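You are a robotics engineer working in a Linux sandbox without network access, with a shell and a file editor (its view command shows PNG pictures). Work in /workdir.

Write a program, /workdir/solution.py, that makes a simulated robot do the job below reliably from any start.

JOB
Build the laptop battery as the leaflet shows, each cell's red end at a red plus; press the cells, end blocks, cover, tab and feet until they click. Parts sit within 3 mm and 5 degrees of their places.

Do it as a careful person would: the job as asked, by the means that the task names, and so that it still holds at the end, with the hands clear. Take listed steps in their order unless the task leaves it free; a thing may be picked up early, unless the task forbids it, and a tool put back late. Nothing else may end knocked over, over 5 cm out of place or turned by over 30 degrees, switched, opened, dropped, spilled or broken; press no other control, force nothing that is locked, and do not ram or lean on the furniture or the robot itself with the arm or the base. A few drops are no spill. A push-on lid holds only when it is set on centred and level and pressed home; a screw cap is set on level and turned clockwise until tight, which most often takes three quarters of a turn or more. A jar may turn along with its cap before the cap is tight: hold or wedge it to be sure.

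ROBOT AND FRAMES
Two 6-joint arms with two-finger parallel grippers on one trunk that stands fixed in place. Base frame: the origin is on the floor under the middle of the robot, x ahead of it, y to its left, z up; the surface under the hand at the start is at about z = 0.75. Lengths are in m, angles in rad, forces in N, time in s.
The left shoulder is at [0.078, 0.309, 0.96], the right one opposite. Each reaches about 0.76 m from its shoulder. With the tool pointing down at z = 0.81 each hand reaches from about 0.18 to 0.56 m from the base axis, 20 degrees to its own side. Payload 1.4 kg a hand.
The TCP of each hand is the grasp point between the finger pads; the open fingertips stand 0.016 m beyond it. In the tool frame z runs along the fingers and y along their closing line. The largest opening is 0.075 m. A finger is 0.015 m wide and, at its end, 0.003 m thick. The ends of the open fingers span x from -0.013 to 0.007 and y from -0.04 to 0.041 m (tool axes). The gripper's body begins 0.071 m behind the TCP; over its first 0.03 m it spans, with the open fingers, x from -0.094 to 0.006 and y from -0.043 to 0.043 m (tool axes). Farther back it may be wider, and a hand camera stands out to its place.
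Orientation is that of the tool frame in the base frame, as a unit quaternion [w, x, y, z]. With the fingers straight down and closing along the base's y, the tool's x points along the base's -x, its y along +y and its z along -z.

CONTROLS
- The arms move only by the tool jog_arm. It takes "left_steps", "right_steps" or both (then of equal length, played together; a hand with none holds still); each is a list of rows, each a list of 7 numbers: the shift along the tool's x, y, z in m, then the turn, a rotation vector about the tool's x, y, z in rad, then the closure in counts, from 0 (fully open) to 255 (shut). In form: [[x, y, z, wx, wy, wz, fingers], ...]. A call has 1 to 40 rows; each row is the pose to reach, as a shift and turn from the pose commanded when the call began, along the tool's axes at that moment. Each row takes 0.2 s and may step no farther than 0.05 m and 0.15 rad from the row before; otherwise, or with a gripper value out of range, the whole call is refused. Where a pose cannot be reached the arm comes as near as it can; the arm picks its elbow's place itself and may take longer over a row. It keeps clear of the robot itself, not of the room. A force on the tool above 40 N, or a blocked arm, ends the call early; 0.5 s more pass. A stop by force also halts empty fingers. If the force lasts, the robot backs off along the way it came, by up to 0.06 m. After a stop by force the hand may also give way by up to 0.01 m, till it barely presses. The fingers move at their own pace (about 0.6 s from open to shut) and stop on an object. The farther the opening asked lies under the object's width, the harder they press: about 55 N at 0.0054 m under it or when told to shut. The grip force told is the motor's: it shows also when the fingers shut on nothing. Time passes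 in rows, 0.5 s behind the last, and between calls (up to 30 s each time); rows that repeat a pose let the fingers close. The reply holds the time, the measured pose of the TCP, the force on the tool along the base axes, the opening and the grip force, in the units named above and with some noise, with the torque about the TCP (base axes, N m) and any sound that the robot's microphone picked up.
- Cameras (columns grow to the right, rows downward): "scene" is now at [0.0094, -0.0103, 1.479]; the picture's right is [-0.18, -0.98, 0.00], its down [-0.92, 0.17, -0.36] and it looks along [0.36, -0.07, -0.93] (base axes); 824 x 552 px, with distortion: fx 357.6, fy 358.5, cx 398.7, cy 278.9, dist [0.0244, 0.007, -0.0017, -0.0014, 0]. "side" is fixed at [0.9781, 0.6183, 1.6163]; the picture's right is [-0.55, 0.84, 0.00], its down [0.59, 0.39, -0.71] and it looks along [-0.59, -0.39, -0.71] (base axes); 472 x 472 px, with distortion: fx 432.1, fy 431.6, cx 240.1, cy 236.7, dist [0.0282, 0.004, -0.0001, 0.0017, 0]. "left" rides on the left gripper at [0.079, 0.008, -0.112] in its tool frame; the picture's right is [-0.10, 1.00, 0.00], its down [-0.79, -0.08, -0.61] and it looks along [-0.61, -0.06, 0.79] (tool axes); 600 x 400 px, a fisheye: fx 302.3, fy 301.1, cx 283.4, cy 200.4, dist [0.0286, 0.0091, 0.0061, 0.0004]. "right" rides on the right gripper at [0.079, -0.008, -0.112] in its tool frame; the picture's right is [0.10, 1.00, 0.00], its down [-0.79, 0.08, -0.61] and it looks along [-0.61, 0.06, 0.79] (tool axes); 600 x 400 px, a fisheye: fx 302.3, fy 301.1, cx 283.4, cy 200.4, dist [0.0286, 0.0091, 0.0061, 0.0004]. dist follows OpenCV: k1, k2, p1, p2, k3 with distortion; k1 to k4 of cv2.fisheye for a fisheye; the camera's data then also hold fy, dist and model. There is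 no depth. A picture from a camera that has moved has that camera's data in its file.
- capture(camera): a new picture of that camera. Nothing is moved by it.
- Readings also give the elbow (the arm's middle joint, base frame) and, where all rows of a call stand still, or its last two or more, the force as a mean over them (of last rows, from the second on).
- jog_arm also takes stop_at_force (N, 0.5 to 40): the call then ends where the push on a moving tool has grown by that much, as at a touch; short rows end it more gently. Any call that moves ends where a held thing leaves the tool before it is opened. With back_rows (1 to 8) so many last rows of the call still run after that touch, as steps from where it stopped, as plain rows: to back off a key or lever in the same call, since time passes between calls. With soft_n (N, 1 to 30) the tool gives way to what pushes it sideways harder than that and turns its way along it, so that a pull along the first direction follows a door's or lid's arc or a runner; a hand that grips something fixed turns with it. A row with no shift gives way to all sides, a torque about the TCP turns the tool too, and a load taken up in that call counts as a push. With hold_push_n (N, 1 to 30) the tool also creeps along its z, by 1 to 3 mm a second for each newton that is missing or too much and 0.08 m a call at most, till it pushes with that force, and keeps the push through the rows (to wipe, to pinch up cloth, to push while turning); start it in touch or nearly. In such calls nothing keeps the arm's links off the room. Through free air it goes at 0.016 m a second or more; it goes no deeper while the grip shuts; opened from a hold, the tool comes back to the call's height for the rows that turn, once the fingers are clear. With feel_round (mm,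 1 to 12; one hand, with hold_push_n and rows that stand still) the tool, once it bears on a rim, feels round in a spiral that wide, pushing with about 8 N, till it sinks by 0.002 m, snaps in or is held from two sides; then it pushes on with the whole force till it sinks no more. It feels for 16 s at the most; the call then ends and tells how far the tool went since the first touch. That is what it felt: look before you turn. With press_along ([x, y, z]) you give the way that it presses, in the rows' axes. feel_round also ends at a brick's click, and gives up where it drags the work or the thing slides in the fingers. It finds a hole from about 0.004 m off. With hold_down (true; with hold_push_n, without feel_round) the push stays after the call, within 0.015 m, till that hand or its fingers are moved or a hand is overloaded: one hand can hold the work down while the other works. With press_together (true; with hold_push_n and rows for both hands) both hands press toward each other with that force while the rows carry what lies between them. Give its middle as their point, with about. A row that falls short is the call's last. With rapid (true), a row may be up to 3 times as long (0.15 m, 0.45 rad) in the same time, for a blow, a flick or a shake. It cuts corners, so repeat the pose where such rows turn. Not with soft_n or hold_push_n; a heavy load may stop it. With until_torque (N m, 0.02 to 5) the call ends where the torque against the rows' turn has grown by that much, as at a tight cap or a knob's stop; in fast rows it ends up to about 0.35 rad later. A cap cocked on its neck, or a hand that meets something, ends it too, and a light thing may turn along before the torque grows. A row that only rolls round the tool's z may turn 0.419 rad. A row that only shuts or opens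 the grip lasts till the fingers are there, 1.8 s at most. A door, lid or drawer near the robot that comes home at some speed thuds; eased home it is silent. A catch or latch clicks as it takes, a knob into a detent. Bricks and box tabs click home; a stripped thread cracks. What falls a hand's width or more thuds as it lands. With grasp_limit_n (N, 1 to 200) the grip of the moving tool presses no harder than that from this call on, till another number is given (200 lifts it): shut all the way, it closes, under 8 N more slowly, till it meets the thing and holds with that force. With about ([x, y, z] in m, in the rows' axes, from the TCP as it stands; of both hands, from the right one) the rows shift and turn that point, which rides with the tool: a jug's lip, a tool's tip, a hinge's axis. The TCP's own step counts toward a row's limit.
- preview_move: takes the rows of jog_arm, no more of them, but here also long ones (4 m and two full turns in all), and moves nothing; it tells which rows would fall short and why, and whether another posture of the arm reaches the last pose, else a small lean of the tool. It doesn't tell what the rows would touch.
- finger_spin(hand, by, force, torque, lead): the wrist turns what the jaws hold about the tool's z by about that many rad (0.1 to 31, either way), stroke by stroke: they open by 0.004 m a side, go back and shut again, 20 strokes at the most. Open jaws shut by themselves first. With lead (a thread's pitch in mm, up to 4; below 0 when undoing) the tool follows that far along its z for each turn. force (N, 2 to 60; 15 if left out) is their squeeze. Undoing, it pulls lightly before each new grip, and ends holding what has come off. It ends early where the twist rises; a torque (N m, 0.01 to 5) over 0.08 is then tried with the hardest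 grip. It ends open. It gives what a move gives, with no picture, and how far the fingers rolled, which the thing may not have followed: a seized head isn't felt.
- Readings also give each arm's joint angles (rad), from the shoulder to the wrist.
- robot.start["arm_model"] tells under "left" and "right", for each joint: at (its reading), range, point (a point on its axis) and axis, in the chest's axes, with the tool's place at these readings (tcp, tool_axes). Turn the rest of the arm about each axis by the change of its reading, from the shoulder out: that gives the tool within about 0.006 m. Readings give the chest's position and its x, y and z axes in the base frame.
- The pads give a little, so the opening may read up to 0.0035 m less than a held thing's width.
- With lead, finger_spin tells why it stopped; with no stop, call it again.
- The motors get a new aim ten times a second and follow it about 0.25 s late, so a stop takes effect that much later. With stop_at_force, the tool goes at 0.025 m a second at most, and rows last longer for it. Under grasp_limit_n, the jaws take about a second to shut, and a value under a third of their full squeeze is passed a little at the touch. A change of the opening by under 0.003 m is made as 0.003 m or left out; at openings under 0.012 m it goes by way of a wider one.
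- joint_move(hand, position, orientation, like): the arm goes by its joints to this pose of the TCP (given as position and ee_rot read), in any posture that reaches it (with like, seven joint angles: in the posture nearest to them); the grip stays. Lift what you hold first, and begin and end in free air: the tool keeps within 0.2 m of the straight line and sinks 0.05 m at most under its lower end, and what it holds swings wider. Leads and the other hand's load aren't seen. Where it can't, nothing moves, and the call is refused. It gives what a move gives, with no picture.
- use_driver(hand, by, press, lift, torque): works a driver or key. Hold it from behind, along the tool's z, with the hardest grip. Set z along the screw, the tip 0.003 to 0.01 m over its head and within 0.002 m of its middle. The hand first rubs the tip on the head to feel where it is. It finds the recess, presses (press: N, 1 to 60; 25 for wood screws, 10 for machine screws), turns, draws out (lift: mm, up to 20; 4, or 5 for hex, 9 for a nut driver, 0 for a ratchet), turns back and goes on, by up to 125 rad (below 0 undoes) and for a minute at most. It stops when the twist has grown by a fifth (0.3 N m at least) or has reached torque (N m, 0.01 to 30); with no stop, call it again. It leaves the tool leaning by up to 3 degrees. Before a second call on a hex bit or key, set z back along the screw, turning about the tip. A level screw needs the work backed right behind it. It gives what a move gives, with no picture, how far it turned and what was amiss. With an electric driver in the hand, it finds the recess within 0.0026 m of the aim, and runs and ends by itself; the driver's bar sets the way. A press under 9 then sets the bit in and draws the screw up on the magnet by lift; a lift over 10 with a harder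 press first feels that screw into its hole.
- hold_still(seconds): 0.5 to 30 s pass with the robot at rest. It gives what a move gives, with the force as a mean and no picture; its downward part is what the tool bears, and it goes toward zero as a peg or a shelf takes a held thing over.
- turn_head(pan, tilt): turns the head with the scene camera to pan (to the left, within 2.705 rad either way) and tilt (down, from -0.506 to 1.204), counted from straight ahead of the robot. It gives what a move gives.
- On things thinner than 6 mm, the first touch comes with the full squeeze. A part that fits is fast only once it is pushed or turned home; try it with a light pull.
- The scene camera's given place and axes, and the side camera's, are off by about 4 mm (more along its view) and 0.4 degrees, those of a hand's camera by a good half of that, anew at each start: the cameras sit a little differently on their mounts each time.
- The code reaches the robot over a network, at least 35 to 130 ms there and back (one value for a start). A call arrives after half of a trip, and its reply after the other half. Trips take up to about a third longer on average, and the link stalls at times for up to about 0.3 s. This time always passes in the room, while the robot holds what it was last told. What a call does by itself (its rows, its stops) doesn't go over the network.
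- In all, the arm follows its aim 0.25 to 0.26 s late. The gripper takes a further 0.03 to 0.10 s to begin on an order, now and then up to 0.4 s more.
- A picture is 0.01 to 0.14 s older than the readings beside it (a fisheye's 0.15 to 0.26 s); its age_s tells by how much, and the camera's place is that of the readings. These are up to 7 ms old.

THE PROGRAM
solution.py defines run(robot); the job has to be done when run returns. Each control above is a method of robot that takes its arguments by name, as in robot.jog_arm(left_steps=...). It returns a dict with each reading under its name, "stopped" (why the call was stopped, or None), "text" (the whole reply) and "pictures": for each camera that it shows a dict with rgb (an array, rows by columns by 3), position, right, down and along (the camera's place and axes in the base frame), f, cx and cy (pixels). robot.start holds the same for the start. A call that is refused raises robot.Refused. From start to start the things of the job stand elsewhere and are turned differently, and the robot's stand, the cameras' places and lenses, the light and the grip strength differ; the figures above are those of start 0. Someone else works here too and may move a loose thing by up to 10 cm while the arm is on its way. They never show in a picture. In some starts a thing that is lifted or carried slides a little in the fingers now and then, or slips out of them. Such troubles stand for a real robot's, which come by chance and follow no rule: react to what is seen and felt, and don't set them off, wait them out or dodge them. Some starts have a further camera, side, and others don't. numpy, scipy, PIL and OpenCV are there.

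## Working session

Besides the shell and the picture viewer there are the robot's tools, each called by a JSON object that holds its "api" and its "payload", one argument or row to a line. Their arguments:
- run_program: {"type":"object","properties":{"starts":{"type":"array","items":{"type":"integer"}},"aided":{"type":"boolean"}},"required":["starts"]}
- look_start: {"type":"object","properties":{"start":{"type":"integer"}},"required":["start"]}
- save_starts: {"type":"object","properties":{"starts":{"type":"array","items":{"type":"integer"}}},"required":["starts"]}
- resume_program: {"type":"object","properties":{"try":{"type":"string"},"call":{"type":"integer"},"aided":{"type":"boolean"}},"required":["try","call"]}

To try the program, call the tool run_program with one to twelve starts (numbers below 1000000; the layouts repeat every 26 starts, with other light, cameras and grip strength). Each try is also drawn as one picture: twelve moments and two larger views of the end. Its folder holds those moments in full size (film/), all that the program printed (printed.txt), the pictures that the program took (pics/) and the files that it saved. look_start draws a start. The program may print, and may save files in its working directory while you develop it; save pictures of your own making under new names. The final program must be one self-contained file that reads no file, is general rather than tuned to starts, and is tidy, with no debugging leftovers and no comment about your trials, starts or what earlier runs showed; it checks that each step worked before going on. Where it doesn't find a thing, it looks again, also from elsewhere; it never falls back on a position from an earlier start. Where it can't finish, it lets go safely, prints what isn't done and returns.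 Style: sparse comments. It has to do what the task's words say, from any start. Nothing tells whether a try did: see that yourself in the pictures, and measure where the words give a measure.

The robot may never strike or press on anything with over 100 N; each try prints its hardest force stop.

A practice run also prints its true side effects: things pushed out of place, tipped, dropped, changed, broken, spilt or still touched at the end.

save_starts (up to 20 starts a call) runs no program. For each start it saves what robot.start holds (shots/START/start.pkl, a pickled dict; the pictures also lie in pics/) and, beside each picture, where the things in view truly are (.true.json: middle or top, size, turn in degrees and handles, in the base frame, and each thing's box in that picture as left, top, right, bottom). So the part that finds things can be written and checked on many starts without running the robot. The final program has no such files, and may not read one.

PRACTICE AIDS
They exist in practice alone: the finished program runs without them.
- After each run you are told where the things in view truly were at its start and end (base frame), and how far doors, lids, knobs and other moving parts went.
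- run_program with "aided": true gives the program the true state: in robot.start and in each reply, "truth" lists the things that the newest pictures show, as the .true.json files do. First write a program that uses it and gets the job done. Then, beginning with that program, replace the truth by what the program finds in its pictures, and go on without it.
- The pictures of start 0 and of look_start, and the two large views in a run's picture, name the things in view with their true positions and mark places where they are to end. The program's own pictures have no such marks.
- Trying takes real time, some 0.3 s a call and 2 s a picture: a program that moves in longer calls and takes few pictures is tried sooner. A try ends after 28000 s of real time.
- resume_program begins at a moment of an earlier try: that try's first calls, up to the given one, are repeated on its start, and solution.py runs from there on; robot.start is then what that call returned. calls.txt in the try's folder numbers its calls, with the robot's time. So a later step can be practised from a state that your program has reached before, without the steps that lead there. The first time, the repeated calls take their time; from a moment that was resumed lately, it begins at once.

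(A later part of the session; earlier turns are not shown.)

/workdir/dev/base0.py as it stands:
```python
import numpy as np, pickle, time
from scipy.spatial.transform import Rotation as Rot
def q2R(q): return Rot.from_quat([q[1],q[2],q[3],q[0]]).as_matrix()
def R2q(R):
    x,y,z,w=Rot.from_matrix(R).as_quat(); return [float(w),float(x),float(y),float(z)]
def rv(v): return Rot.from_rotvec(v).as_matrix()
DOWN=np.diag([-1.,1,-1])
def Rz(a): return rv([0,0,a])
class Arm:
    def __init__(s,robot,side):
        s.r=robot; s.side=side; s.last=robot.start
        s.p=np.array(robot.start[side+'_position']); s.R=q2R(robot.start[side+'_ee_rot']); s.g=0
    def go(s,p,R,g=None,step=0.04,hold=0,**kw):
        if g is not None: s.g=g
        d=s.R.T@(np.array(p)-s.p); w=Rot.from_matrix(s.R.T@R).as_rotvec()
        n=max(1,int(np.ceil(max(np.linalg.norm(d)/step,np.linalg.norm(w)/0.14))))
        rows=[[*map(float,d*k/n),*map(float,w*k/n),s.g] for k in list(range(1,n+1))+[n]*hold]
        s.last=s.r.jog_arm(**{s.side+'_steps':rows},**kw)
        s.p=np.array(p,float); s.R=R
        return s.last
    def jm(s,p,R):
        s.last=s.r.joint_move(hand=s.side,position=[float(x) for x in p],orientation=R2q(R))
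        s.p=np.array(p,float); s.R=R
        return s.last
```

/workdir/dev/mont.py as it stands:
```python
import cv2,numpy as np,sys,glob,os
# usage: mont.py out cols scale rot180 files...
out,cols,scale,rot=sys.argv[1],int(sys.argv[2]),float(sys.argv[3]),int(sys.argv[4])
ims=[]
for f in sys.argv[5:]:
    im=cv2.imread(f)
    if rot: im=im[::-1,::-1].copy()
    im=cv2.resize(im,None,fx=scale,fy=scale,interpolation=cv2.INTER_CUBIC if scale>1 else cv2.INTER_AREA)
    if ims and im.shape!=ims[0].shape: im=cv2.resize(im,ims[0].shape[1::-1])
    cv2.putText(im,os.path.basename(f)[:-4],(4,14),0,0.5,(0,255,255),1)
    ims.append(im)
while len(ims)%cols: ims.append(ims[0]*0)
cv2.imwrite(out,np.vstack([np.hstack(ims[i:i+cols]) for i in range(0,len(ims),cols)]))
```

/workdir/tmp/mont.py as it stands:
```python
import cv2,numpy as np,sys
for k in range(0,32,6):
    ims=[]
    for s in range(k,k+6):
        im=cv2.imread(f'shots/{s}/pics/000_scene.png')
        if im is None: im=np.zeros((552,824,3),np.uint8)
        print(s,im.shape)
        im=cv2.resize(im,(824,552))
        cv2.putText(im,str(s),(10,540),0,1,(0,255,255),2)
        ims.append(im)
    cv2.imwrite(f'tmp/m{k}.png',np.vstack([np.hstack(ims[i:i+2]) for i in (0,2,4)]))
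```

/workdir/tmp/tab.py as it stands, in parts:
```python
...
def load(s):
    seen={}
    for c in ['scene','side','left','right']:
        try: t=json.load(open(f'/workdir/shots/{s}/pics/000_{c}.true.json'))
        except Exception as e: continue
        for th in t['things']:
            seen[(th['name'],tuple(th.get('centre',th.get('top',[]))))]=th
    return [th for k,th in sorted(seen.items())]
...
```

View /workdir/tmp/a.png

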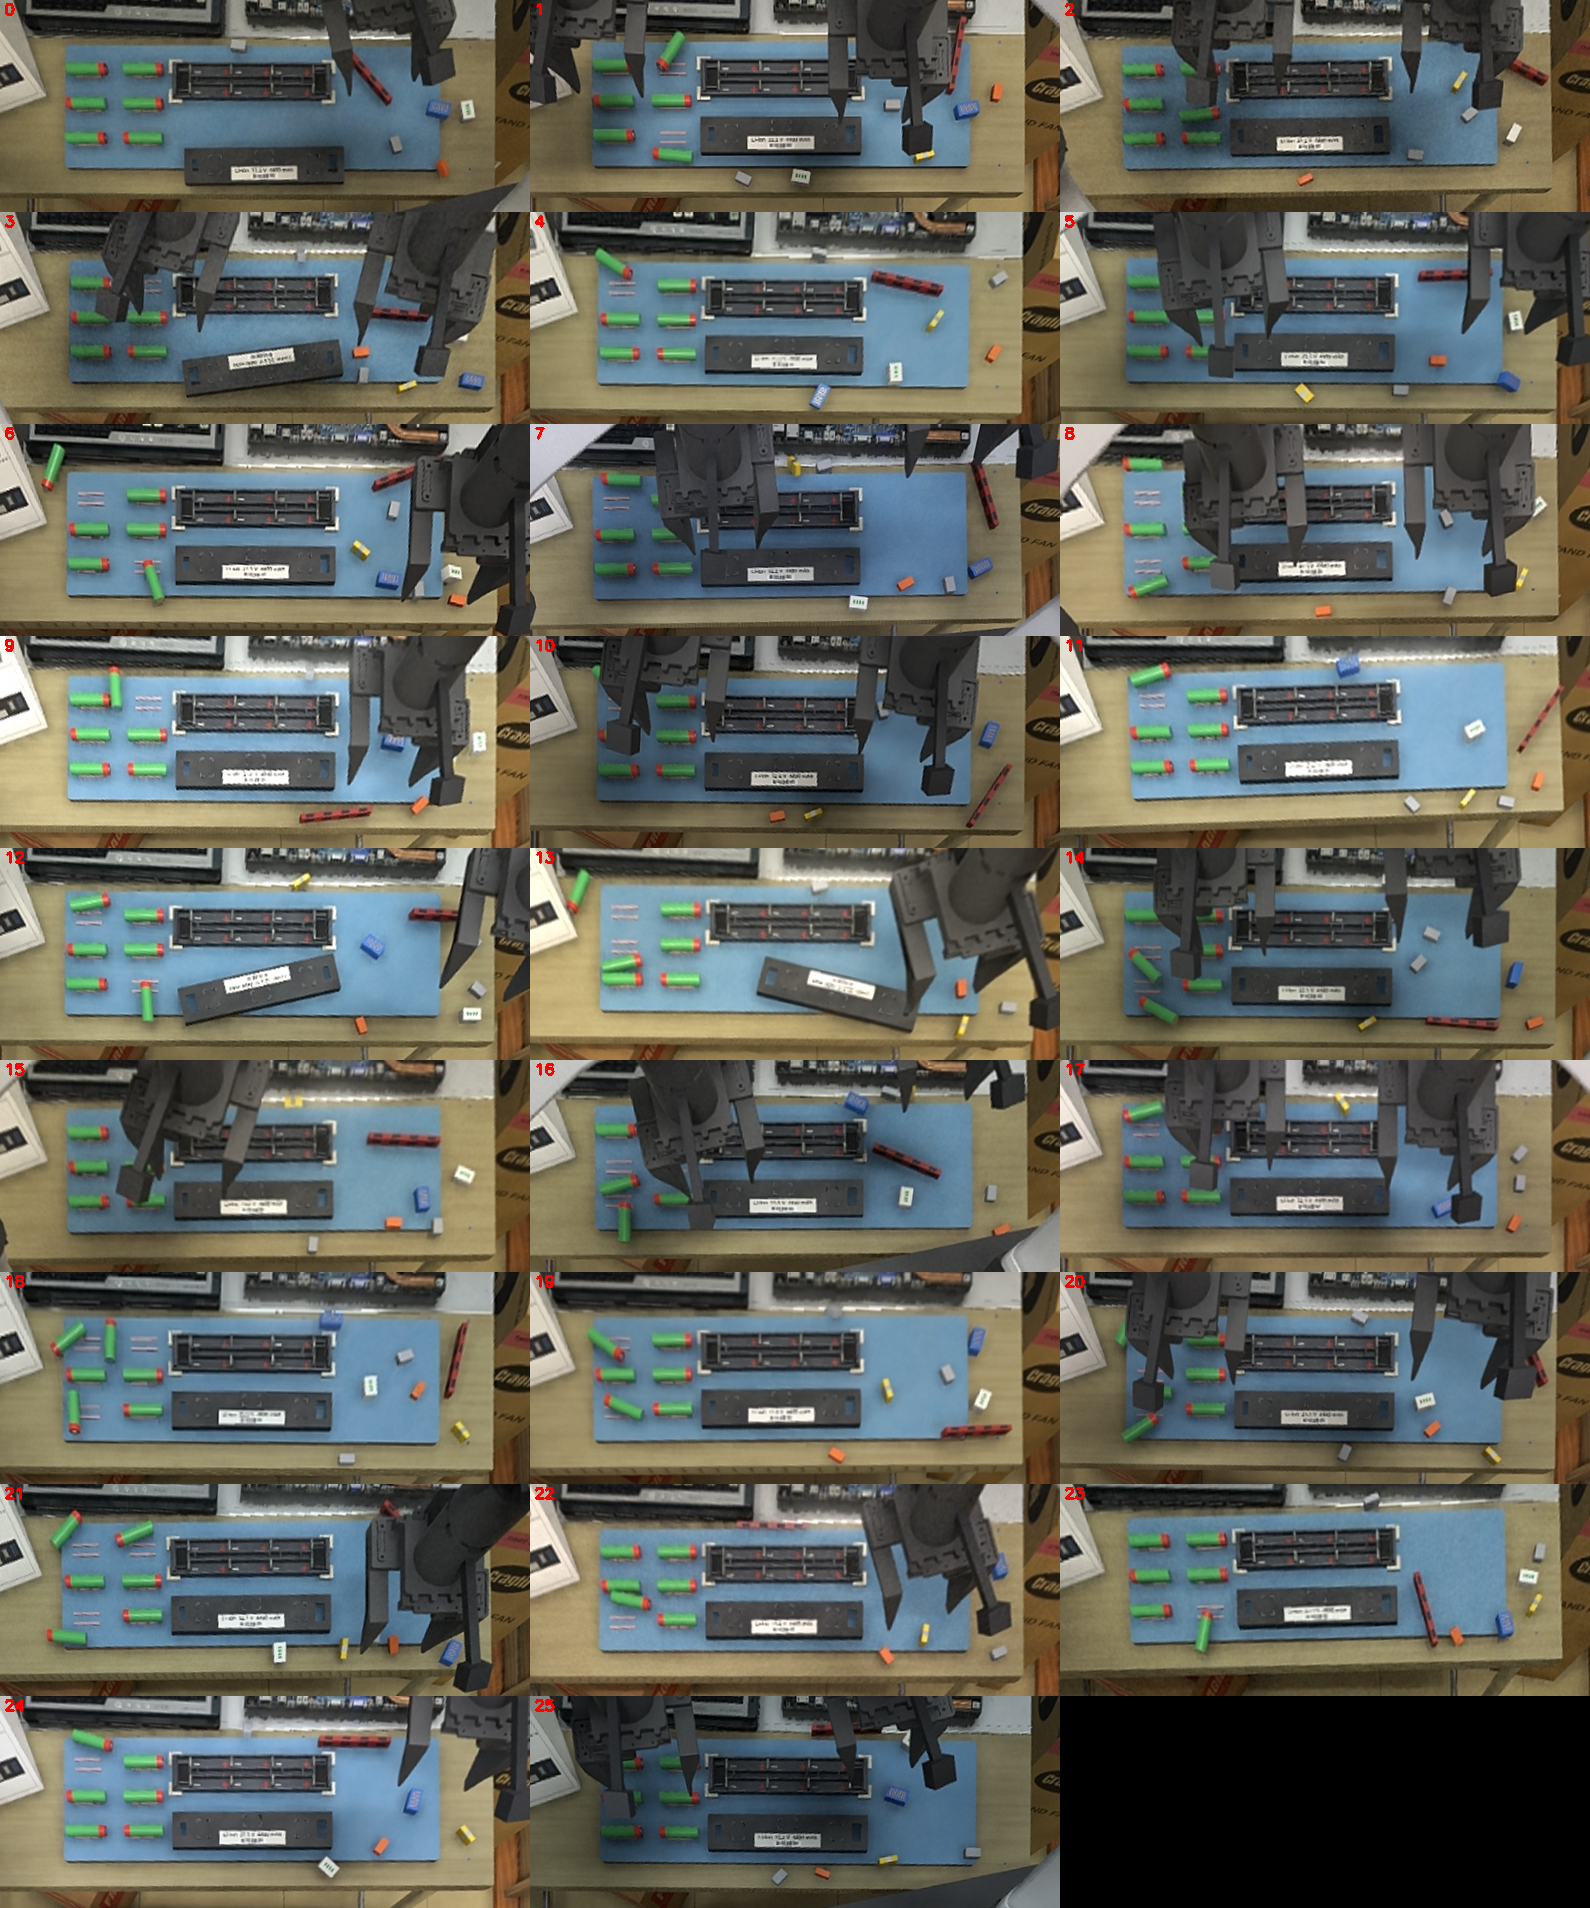

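```bash
cd /workdir; cat dev/base0.py > solution.py; cat >> solution.py <<'E'
def run(robot):
    L=Arm(robot,'left');R=Arm(robot,'right')
    T=robot.start['truth']
    log=[]
    def cap(A):
        r=robot.hold_still(seconds=0.5)
        p=robot.capture(camera=A.side)['pictures'][A.side]
        log.append(dict(side=A.side,q=r[A.side+'_joint angles'],p=r[A.side+'_position'],quat=r[A.side+'_ee_rot'],w=r[A.side+'_grip_width'],cmd=(A.p,A.R),pic=p))
    L.go([0.2,0.40,1.0],DOWN); R.go([0.2,-0.45,1.0],DOWN)
    robot.turn_head(pan=0,tilt=1.05)
    log.append(dict(side='scene',pic=robot.capture(camera='scene')['pictures']['scene'],truth=T,model=robot.start['arm_model']))
    sh=[t for t in T if 'shell' in t['name']][0]
    o=np.array(sh['centre']); o[2]=0.76; a=np.radians(sh['yaw']); M=Rz(a)
    def W(u,v,z): return o+M@[u,v,z]
    def O(yaw,pitch=0): return Rz(a+np.pi/2+yaw)@rv([0,pitch,0])@DOWN
    for A,us in ((R,(0.1,0,-0.1)),(L,(-0.1,0,0.1))):
        A.go(W(us[0],-0.03,0.15),O(0)); cap(A)
        for u in us:
            A.go(W(u,0.0,0.05),O(0)); cap(A)
        for u in us[::-1]:
            A.go(W(u,-0.098,0.05),O(0)); cap(A)
        sg=1 if A is R else -1
        for u in us:
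            A.go(W(u,0.0,0.05),O(sg*np.pi/2)); cap(A)
        A.go(W(us[0],0.0,0.05),O(sg*np.pi/2,0.5)); cap(A)
        A.go(W(us[0],0.0,0.05),O(0,0.5)); cap(A)
        A.go(W(0,0.0,0.05),O(0,0.5)); cap(A)
        A.go(W(us[0],-0.098,0.05),O(0,0.5)); cap(A)
        A.go(W(0,-0.098,0.05),O(0,0.5)); cap(A)
        A.go(W(us[0],-0.07,0.05),O(0,-0.45)); cap(A)
        A.go(W(us[0],0.03,0.05),O(0,-0.45)); cap(A)
        A.go(W(us[0],-0.05,0.08),O(0),g=128,hold=3); cap(A)
        A.go(W(us[0]*2,-0.05,0.08),O(0),g=200,hold=3); cap(A)
        A.go(W(us[0]*2,-0.05,0.08),O(0),g=255,hold=3); cap(A)
        A.go(W(us[0]*2,-0.05,0.08),O(0),g=0,hold=3); cap(A)
        for t in T:
            n=t['name']
            if 'size' not in t or 'mat' in n or 'shell' in n or 'cover' in n or 'leaf' in n: continue
            if ('cell' in n)!=(A is L): continue
            if 'cell' in n and t['tilt']==2: continue
            for yaw in (-0.7,0.7):
                A.go(np.array(t['centre'])+[0,0,0.042],O(yaw)); cap(A); log[-1]['name']=n
            A.go(A.p+[0,0,0.03],A.R)
        A.go([0.2,0.42*-sg,1.0],DOWN)
    pickle.dump(log,open('log.pkl','wb'))
E
```

```text
(no output)
```

{"api": "run_program", "payload": {
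  "starts": [2],
  "aided": true
}}

```text
start 2: the program ran to its end; ended at 180 s after 188 calls; force stops 0; side effects: none; picture: runs/005_start2/film.png
truly, at the start (base frame, m): red protection board middle [0.461, -0.287, 0.766], turned 68.0 degrees; yellow thermal cutout middle [0.428, -0.191, 0.769], turned 147.0 degrees; green round cell middle [0.328, 0.338, 0.769], turned -89.0 degrees; green round cell middle [0.33, 0.242, 0.769], turned 91.0 degrees; green round cell middle [0.386, 0.339, 0.769], turned 91.0 degrees; green round cell middle [0.369, 0.245, 0.769], turned -83.0 degrees; green round cell middle [0.444, 0.341, 0.769], turned -89.0 degrees; green round cell middle [0.446, 0.245, 0.769], turned -89.0 degrees; blue contact block middle [0.512, -0.178, 0.764], turned 142.0 degrees; white charge gauge middle [0.345, -0.285, 0.76], turned 63.0 degrees; black battery cover middle [0.335, 0.06, 0.768], turned -89.0 degrees; orange release tab middle [0.266, 0.067, 0.757], turned 116.0 degrees; grey battery foot middle [0.306, -0.119, 0.765], turned -5.0 degrees; grey battery foot middle [0.377, -0.21, 0.765], turned -139.0 degrees; battery mat board middle [0.393, 0.061, 0.758], turned -89.0 degrees; grey battery shell middle [0.433, 0.062, 0.768], turned -89.0 degrees
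truly, at the end (base frame, m): red protection board middle [0.46, -0.288, 0.766], turned 67.0 degrees; yellow thermal cutout middle [0.428, -0.192, 0.769], turned 147.0 degrees; green round cell middle [0.329, 0.337, 0.769], turned -89.0 degrees; green round cell middle [0.331, 0.241, 0.769], turned 91.0 degrees; green round cell middle [0.387, 0.338, 0.769], turned 91.0 degrees; green round cell middle [0.369, 0.244, 0.769], turned -83.0 degrees; green round cell middle [0.445, 0.34, 0.769], turned -89.0 degrees; green round cell middle [0.447, 0.244, 0.769], turned -89.0 degrees; blue contact block middle [0.512, -0.179, 0.764], turned 143.0 degrees; white charge gauge middle [0.345, -0.285, 0.76], turned 63.0 degrees; black battery cover middle [0.335, 0.059, 0.768], turned -89.0 degrees; orange release tab middle [0.266, 0.067, 0.757], turned 116.0 degrees; grey battery foot middle [0.306, -0.12, 0.765], turned -5.0 degrees; grey battery foot middle [0.387, -0.158, 0.765], turned -140.0 degrees; brk key middle [0.543, 0.389, 0.774], slid to -0.0 (shut 0.0, open 0.002); ins key middle [0.543, 0.372, 0.774], slid to -0.0 (shut 0.0, open 0.002)
truly, parts that move: brk key slides from 0 (shut) to 2 (open) mm: -0 at the start, -0 to -0 on the way, -0 at the end; fan wheel turns from 0 (shut) to 360 (open) degrees: -0 at the start, -0 to -0 on the way, -0 at the end; front right heat sink screw turns from 0 (shut) to 2320 (open) degrees: 0 at the start, 0 to 0 on the way, 0 at the end; right fan screw turns from 0 (shut) to 3480 (open) degrees: 0 at the start, 0 to 0 on the way, 0 at the end; f one key slides from 0 (shut) to 2 (open) mm: -0 at the start, -0 to -0 on the way, -0 at the end; louder button slides from 0 (shut) to 1 (open) mm: -0 at the start, -0 to -0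 on the way, -0 at the end; f two key slides from 0 (shut) to 2 (open) mm: -0 at the start, -0 to -0 on the way, -0 at the end; quieter button slides from 0 (shut) to 1 (open) mm: -0 at the start, -0 to -0 on the way, -0 at the end
```

```bash
cd /workdir; ls runs/005_start2; P=runs/005_start2/pics; python3 dev/mont.py tmp/a.png 3 1 1 $(ls $P/*_right.png | sed -n '2,13p')
```

```text
calls.txt
film
film.png
log.pkl
pics
printed.txt
solution.py
```

View /workdir/tmp/a.png

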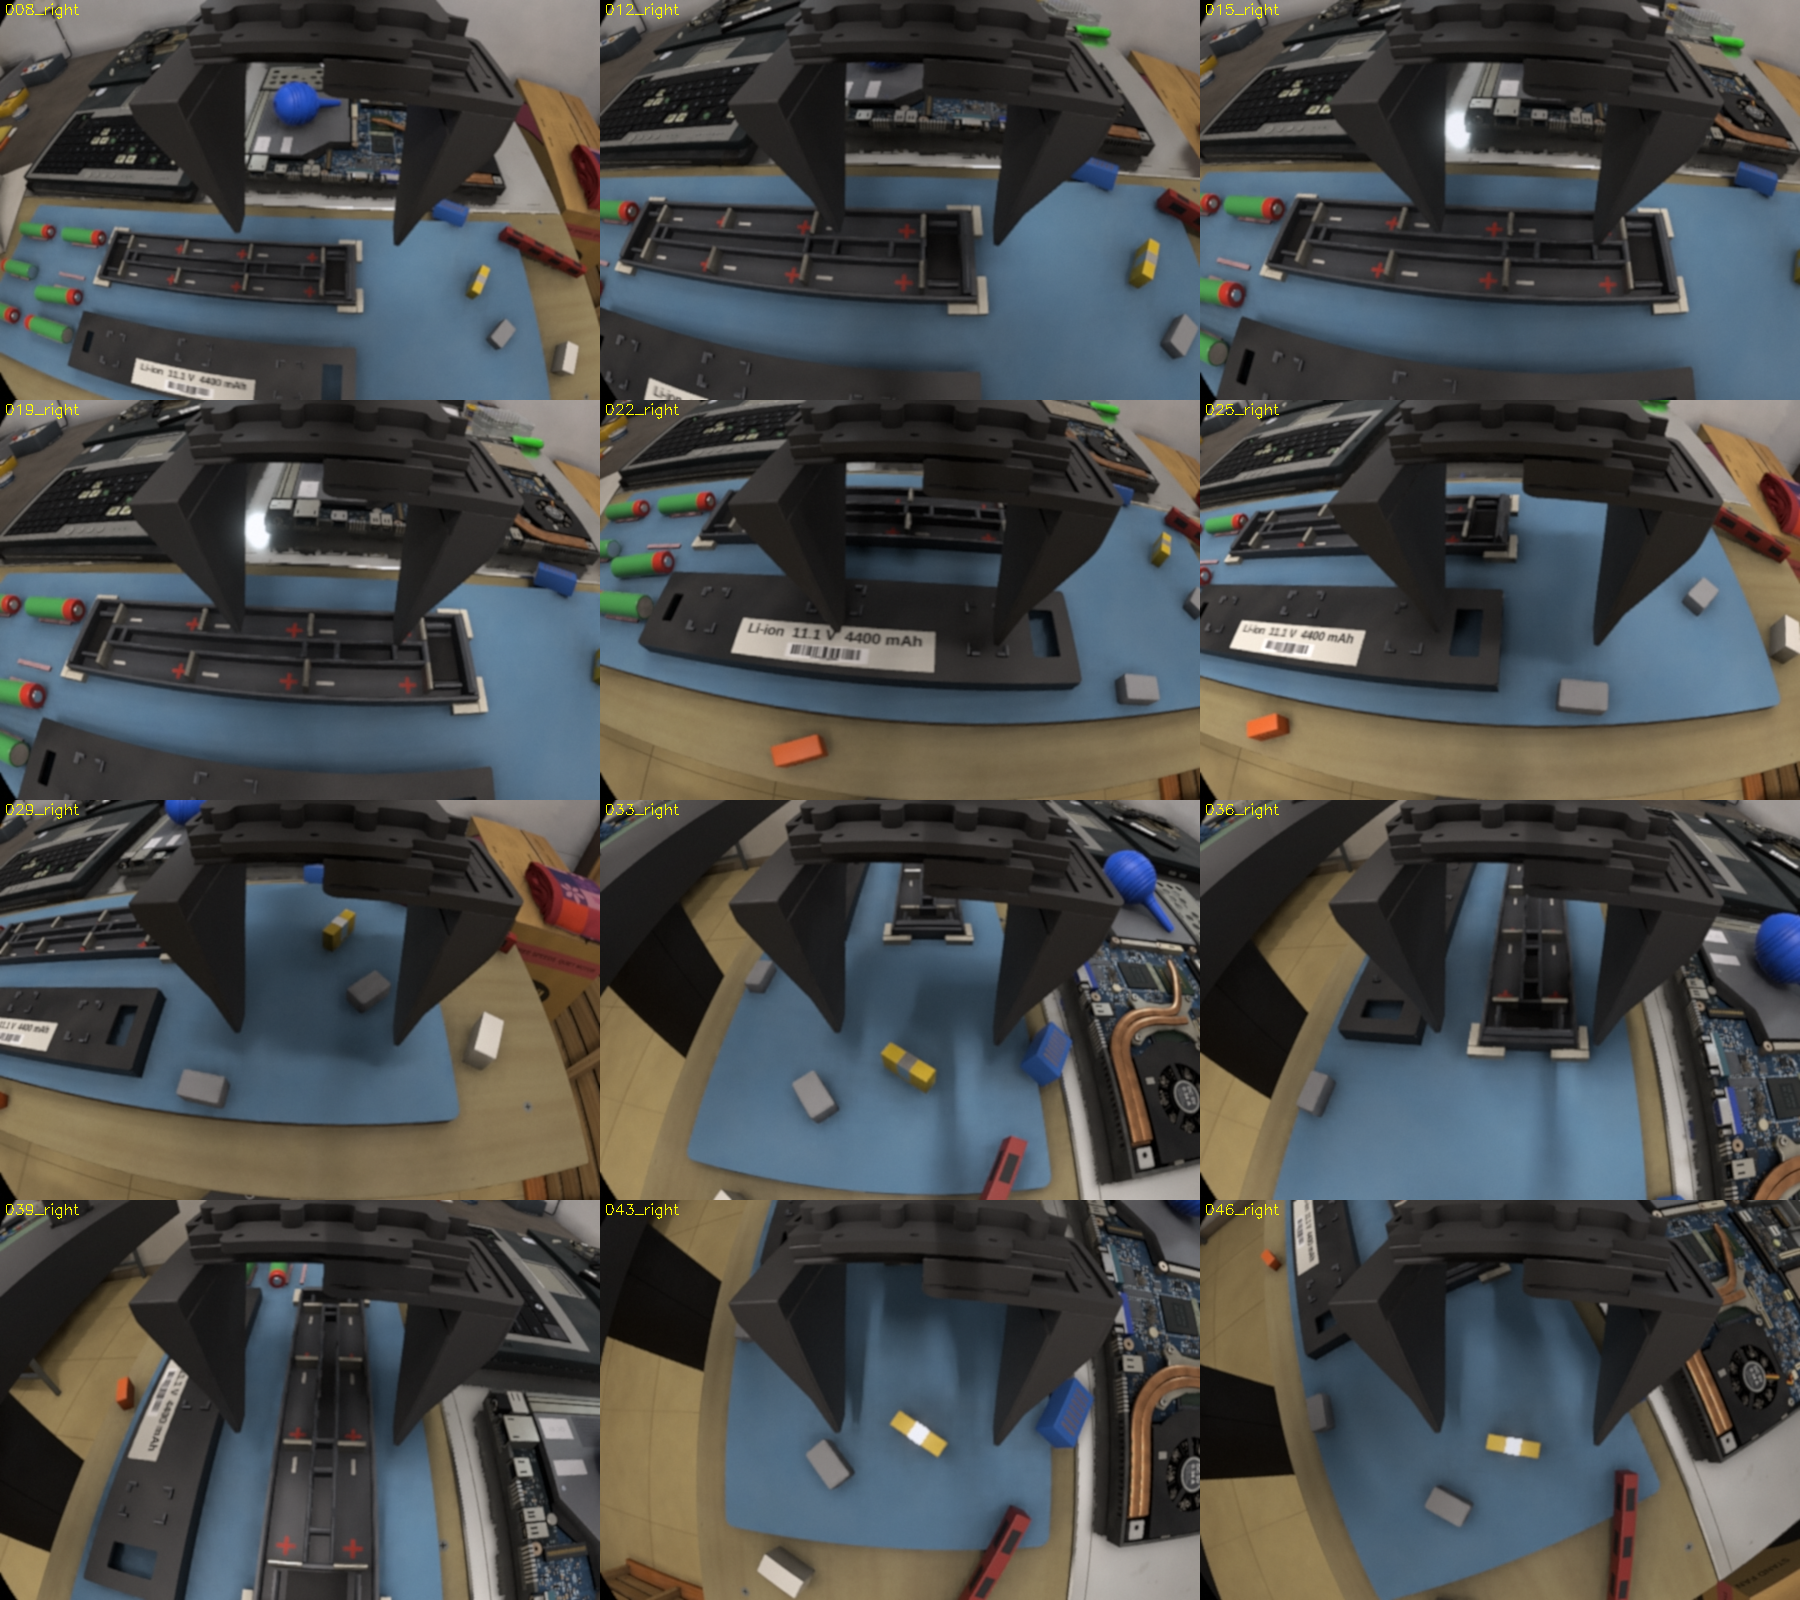

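View /workdir/runs/005_start2/film.png

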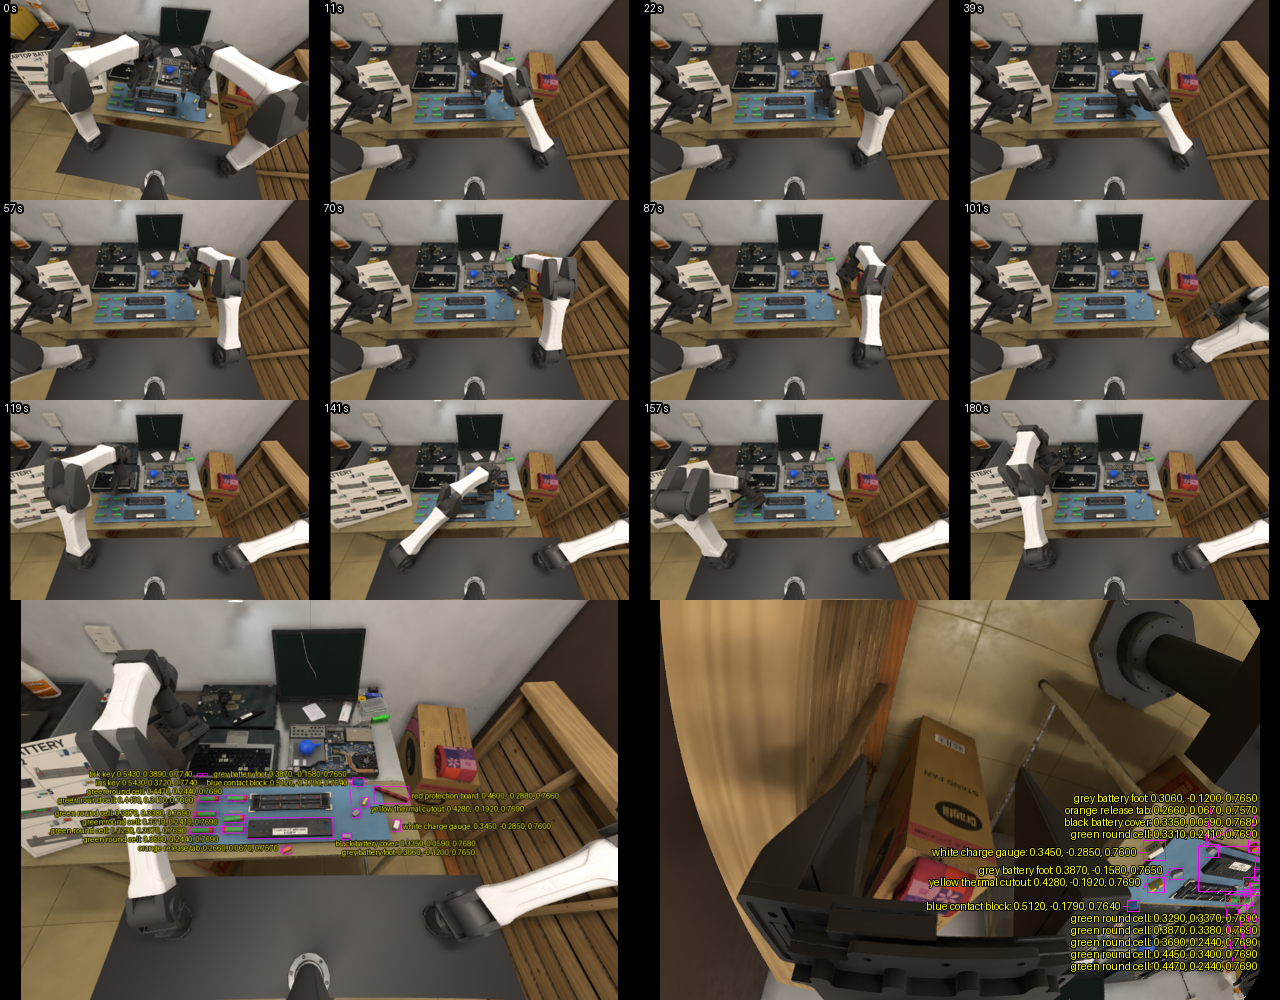

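```bash
cd /workdir; python3 -c "
import pickle,sys,numpy as np
sys.path+=['dev']
from base0 import *
np.set_printoptions(suppress=True,precision=3,linewidth=200)
L=pickle.load(open('runs/005_start2/log.pkl','rb'))
for i,e in enumerate(L[1:],1):
    print(i,e['side'][0],e['cmd'][0],((np.array(e['p'])-e['cmd'][0])*1000).round(0),np.degrees(Rot.from_matrix(q2R(e['quat'])@e['cmd'][1].T).as_rotvec()).round(1),np.array(e['q']).round(2),e['w'])
" | sed -n '1,48p'
```

```text
1 r [ 0.405 -0.039  0.91 ] [-1.  1.  5.] [ 0.9 -0.6  0.5] [0.59 0.82 0.   0.93 1.38 1.56 0.57] 0.075
2 r [ 0.435 -0.038  0.81 ] [-1.  3.  8.] [ 0.6 -0.1 -0.3] [0.56 1.02 0.   0.96 1.16 1.56 0.55] 0.075
3 r [0.433 0.062 0.81 ] [ -0. -35.   6.] [ 0.7 -0.7  0.9] [0.67 1.34 0.   0.32 1.46 1.57 0.63] 0.075
4 r [0.431 0.162 0.81 ] [   1. -135.    7.] [ 0.7 -0.7  0.8] [0.67 1.35 0.   0.3  1.47 1.57 0.64] 0.075
5 r [0.333 0.16  0.81 ] [  -3. -140.  -11.] [-1.2  1.4  0.6] [0.79 0.87 0.   1.31 0.99 1.57 0.77] 0.075
6 r [0.335 0.06  0.81 ] [  -2. -139.   -6.] [-0.7  1.3 -0.7] [0.61 0.64 0.   1.71 0.82 1.57 0.6 ] 0.075
7 r [ 0.337 -0.04   0.81 ] [  -2. -138.   -5.] [-0.4  1.3 -0.5] [0.37 0.49 0.   1.96 0.72 1.57 0.36] 0.075
8 r [ 0.435 -0.038  0.81 ] [   1. -140.    4.] [ 0.4 -0.6 -0.9] [ 0.42  0.66  0.    1.62  0.85  1.57 -1.16] 0.075
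9 r [0.433 0.062 0.81 ] [   1. -138.    6.] [ 0.7 -0.6  0.6] [ 0.62  0.84  0.    1.3   1.    1.57 -0.98] 0.075
10 r [0.431 0.162 0.81 ] [   2. -136.    7.] [ 0.8 -0.6  0.8] [ 0.78  1.23  0.    0.54  1.35  1.57 -0.82] 0.075
11 r [ 0.435 -0.038  0.81 ] [  -5. -140.   -9.] [-0.4  1.6 -0.8] [ 0.57  0.99  0.    1.27  1.19  1.98 -0.94] 0.075
12 r [ 0.435 -0.038  0.81 ] [   3. -138.    5.] [-0.4 -1.3 64.3] [ 0.5   1.18  0.    0.83  1.52  1.87 -0.58] 0.075
13 r [0.433 0.062 0.81 ] [ -91. -200.   -6.] [-0.6  1.6 64.4] [ 0.68  0.99  0.    1.29  1.35  1.79 -0.4 ] 0.075
14 r [ 0.337 -0.04   0.81 ] [  49. -226.   -7.] [ 0.9  1.1 62.6] [ 0.35  0.87  0.    1.5   1.16  1.9  -0.7 ] 0.075
15 r [0.335 0.06  0.81 ] [ -35. -285.   -4.] [-0.4  1.6 64.2] [ 0.56  0.7   0.    1.84  1.06  1.84 -0.51] 0.075
16 r [ 0.365 -0.039  0.81 ] [  37. -202.   -5.] [ 0.1  1.4 63.1] [ 0.09  0.39  0.    2.1   0.43  1.2  -0.98] 0.075
17 r [ 0.465 -0.037  0.81 ] [ -20. -112.    3.] [ 0.3 -1.1 64.3] [ 0.31  0.52  0.    1.86  0.42  1.24 -0.77] 0.075
18 r [ 0.385 -0.039  0.84 ] [  26. -180.    2.] [ 0.5 -1.1 63.1] [ 0.31  0.54  0.    1.7   0.89  1.56 -0.81] 0.037
19 r [ 0.386 -0.139  0.84 ] [ 116. -125.    5.] [ 0.1 -1.2 62.9] [ 0.16  0.84  0.    1.17  1.11  1.56 -0.96] 0.016
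20 r [ 0.386 -0.139  0.84 ] [ 116. -125.    5.] [ 0.1 -1.3 62.9] [ 0.16  0.84  0.    1.17  1.11  1.56 -0.96] 0.0
21 r [ 0.386 -0.139  0.84 ] [ 116. -125.    5.] [ 0.1 -1.3 62.9] [ 0.16  0.84  0.    1.17  1.11  1.56 -0.96] 0.075
22 r [ 0.461 -0.287  0.808] [94. 23. 28.] [-0.5 -1.4 92.1] [ 0.13  1.25  0.    0.42  1.44  1.56 -0.79] 0.075
23 r [ 0.461 -0.287  0.808] [88. 23.  9.] [ 1.4  0.9 84.5] [ 0.15  0.92  0.    1.14  1.11  1.56 -2.04] 0.075
24 r [ 0.428 -0.191  0.811] [ 24. -95.  13.] [ 1.5  1.1 86.1] [ 0.1   0.73  0.    1.45  0.98  1.56 -0.72] 0.075
25 r [ 0.428 -0.191  0.811] [ 24. -96.  14.] [ 1.   0.6 83.5] [ 0.13  0.53  0.    1.78  0.84  1.57 -2.05] 0.075
26 r [ 0.512 -0.178  0.806] [-62. -27.  25.] [-0.1 -1.  84.3] [ 0.29  0.74  0.    1.41  0.98  1.56 -0.5 ] 0.075
27 r [ 0.512 -0.178  0.806] [-65. -27.  14.] [ 0.8  1.1 83.4] [ 0.35  0.59  0.    1.7   0.86  1.57 -1.82] 0.075
28 r [ 0.345 -0.285  0.802] [196. -95.  26.] [-0.8 -1.1 84.5] [-0.1   1.12  0.    0.72  1.28  1.57 -0.89] 0.075
29 r [ 0.345 -0.285  0.802] [190. -94.  10.] [ 1.3  1.1 71.1] [-0.09  0.89  0.    1.22  1.06  1.57 -2.04] 0.075
30 r [0.266 0.067 0.799] [ -62. -413.   23.] [ 0.4 -0.  77.5] [-0.11 -0.13  0.    2.63  0.65  1.57 -0.78] 0.075
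31 r [0.266 0.067 0.799] [ -62. -413.   23.] [ 0.3  0.2 -2.7] [-0.11 -0.13  0.    2.63  0.65  1.57 -0.78] 0.075
32 r [ 0.306 -0.119  0.807] [ -75. -415.   25.] [-0.6 -0.6 -2.7] [-0.91  0.37  0.    2.    0.76  1.57 -0.18] 0.075
33 r [ 0.306 -0.119  0.807] [ -77. -415.   20.] [ 0.7  0.5 -4.4] [-0.8   0.27  0.    2.17  0.72  1.57 -1.44] 0.075
34 r [ 0.377 -0.21   0.807] [ -79. -419.   27.] [-0.8 -0.8 -2.6] [-0.92  0.77  0.    1.34  1.01  1.57 -0.2 ] 0.075
35 r [ 0.377 -0.21   0.807] [ -85. -419.   16.] [ 0.8  0.7 -4.3] [-0.85  0.65  0.    1.6   0.91  1.57 -1.49] 0.075
36 l [0.401 0.161 0.91 ] [-3.  1.  2.] [-0.6 -0.3 -0.8] [0.34 0.53 0.   1.42 1.18 1.56 0.35] 0.075
37 l [0.431 0.162 0.81 ] [-1. -3.  5.] [-0.6 -0.3  0.1] [0.32 0.76 0.   1.44 0.93 1.56 0.34] 0.075
38 l [0.433 0.062 0.81 ] [-2. -1.  6.] [-0.9 -0.4 -0.8] [0.52 0.93 0.   1.13 1.07 1.56 0.52] 0.075
39 l [ 0.435 -0.038  0.81 ] [-3. 10.  1.] [-0.6  0.1 -0.8] [0.66 1.37 0.   0.28 1.48 1.56 0.67] 0.075
40 l [ 0.337 -0.04   0.81 ] [ -5.  13. -10.] [ 0.4  1.4 -0.7] [0.8  0.88 0.   1.3  0.99 1.56 0.8 ] 0.075
41 l [0.335 0.06  0.81 ] [-4. 12. -7.] [0.3 1.1 0.8] [0.62 0.64 0.   1.72 0.81 1.56 0.65] 0.075
42 l [0.333 0.16  0.81 ] [-3. 12. -6.] [0.2 1.1 0.8] [0.38 0.48 0.   1.97 0.71 1.57 0.41] 0.075
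43 l [0.431 0.162 0.81 ] [-2. 13.  3.] [-0.6 -0.9  0.9] [ 0.43  0.65  0.    1.64  0.83  1.57 -1.11] 0.075
44 l [0.433 0.062 0.81 ] [-2. 11.  4.] [-0.8 -0.7 -0.7] [ 0.63  0.84  0.    1.3   0.99  1.57 -0.94] 0.075
45 l [ 0.435 -0.038  0.81 ] [-2.  9.  5.] [-0.9 -0.3 -0.8] [ 0.78  1.27  0.    0.47  1.39  1.56 -0.78] 0.075
46 l [0.431 0.162 0.81 ] [ -7.  13. -10.] [-0.1  1.2  1. ] [ 0.58  0.98  0.    1.28  1.2   1.96 -0.9 ] 0.075
47 l [0.431 0.162 0.81 ] [ 2. 12.  4.] [  0.3  -1.9 -63.8] [ 0.5   1.17  0.    0.85  1.51  1.85 -0.54] 0.075
48 l [0.433 0.062 0.81 ] [-93.  68.  -7.] [  0.3   1.4 -63.9] [ 0.69  1.    0.    1.26  1.36  1.76 -0.36] 0.075
```

```bash
cd /workdir; cat > dev/crop.py <<'E'
import cv2,numpy as np,sys
# usage: crop.py out cols scale w h file:x:y ...   (coordinates in the picture turned by 180 deg for hand cameras)
out,cols,scale,w,h=sys.argv[1],int(sys.argv[2]),float(sys.argv[3]),int(sys.argv[4]),int(sys.argv[5])
ims=[]
for a in sys.argv[6:]:
    f,x,y=a.split(':'); x=int(x);y=int(y)
    im=cv2.imread(f)
    if 'left' in f or 'right' in f: im=im[::-1,::-1]
    im=cv2.copyMakeBorder(im,h,h,w,w,0)[y-h//2+h:y+h//2+h,x-w//2+w:x+w//2+w]
    im=(255*(im/255.)**0.65).astype(np.uint8)
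    im=cv2.resize(im,None,fx=scale,fy=scale,interpolation=cv2.INTER_LANCZOS4)
    cv2.putText(im,f.split('/')[-1][:-4],(4,14),0,0.5,(0,255,255),1)
    ims.append(im)
while len(ims)%cols: ims.append(ims[0]*0)
cv2.imwrite(out,np.vstack([np.hstack(ims[i:i+cols]) for i in range(0,len(ims),cols)]))
E
P=runs/005_start2/pics; ls $P/*left.png | tr '\n' ' ' | sed 's#runs/005_start2/pics/##g';  python3 dev/crop.py tmp/a.png 2 4 220 160 $P/012_right.png:290:260 $P/039_right.png:320:300 $P/036_right.png:300:200 $P/022_right.png:380:230; python3 dev/mont.py tmp/b.png 3 1 1 $(ls $P/*_left.png | sed -n '3p;4p;8p;9p;10p;12p;19p;20p;21p')
```

```text
000_left.png 140_left.png 143_left.png 146_left.png 150_left.png 153_left.png 156_left.png 160_left.png 163_left.png 166_left.png 170_left.png 173_left.png 176_left.png 180_left.png 183_left.png 186_left.png 189_left.png 193_left.png 196_left.png 199_left.png 203_left.png 206_left.png 209_left.png 213_left.png 
```

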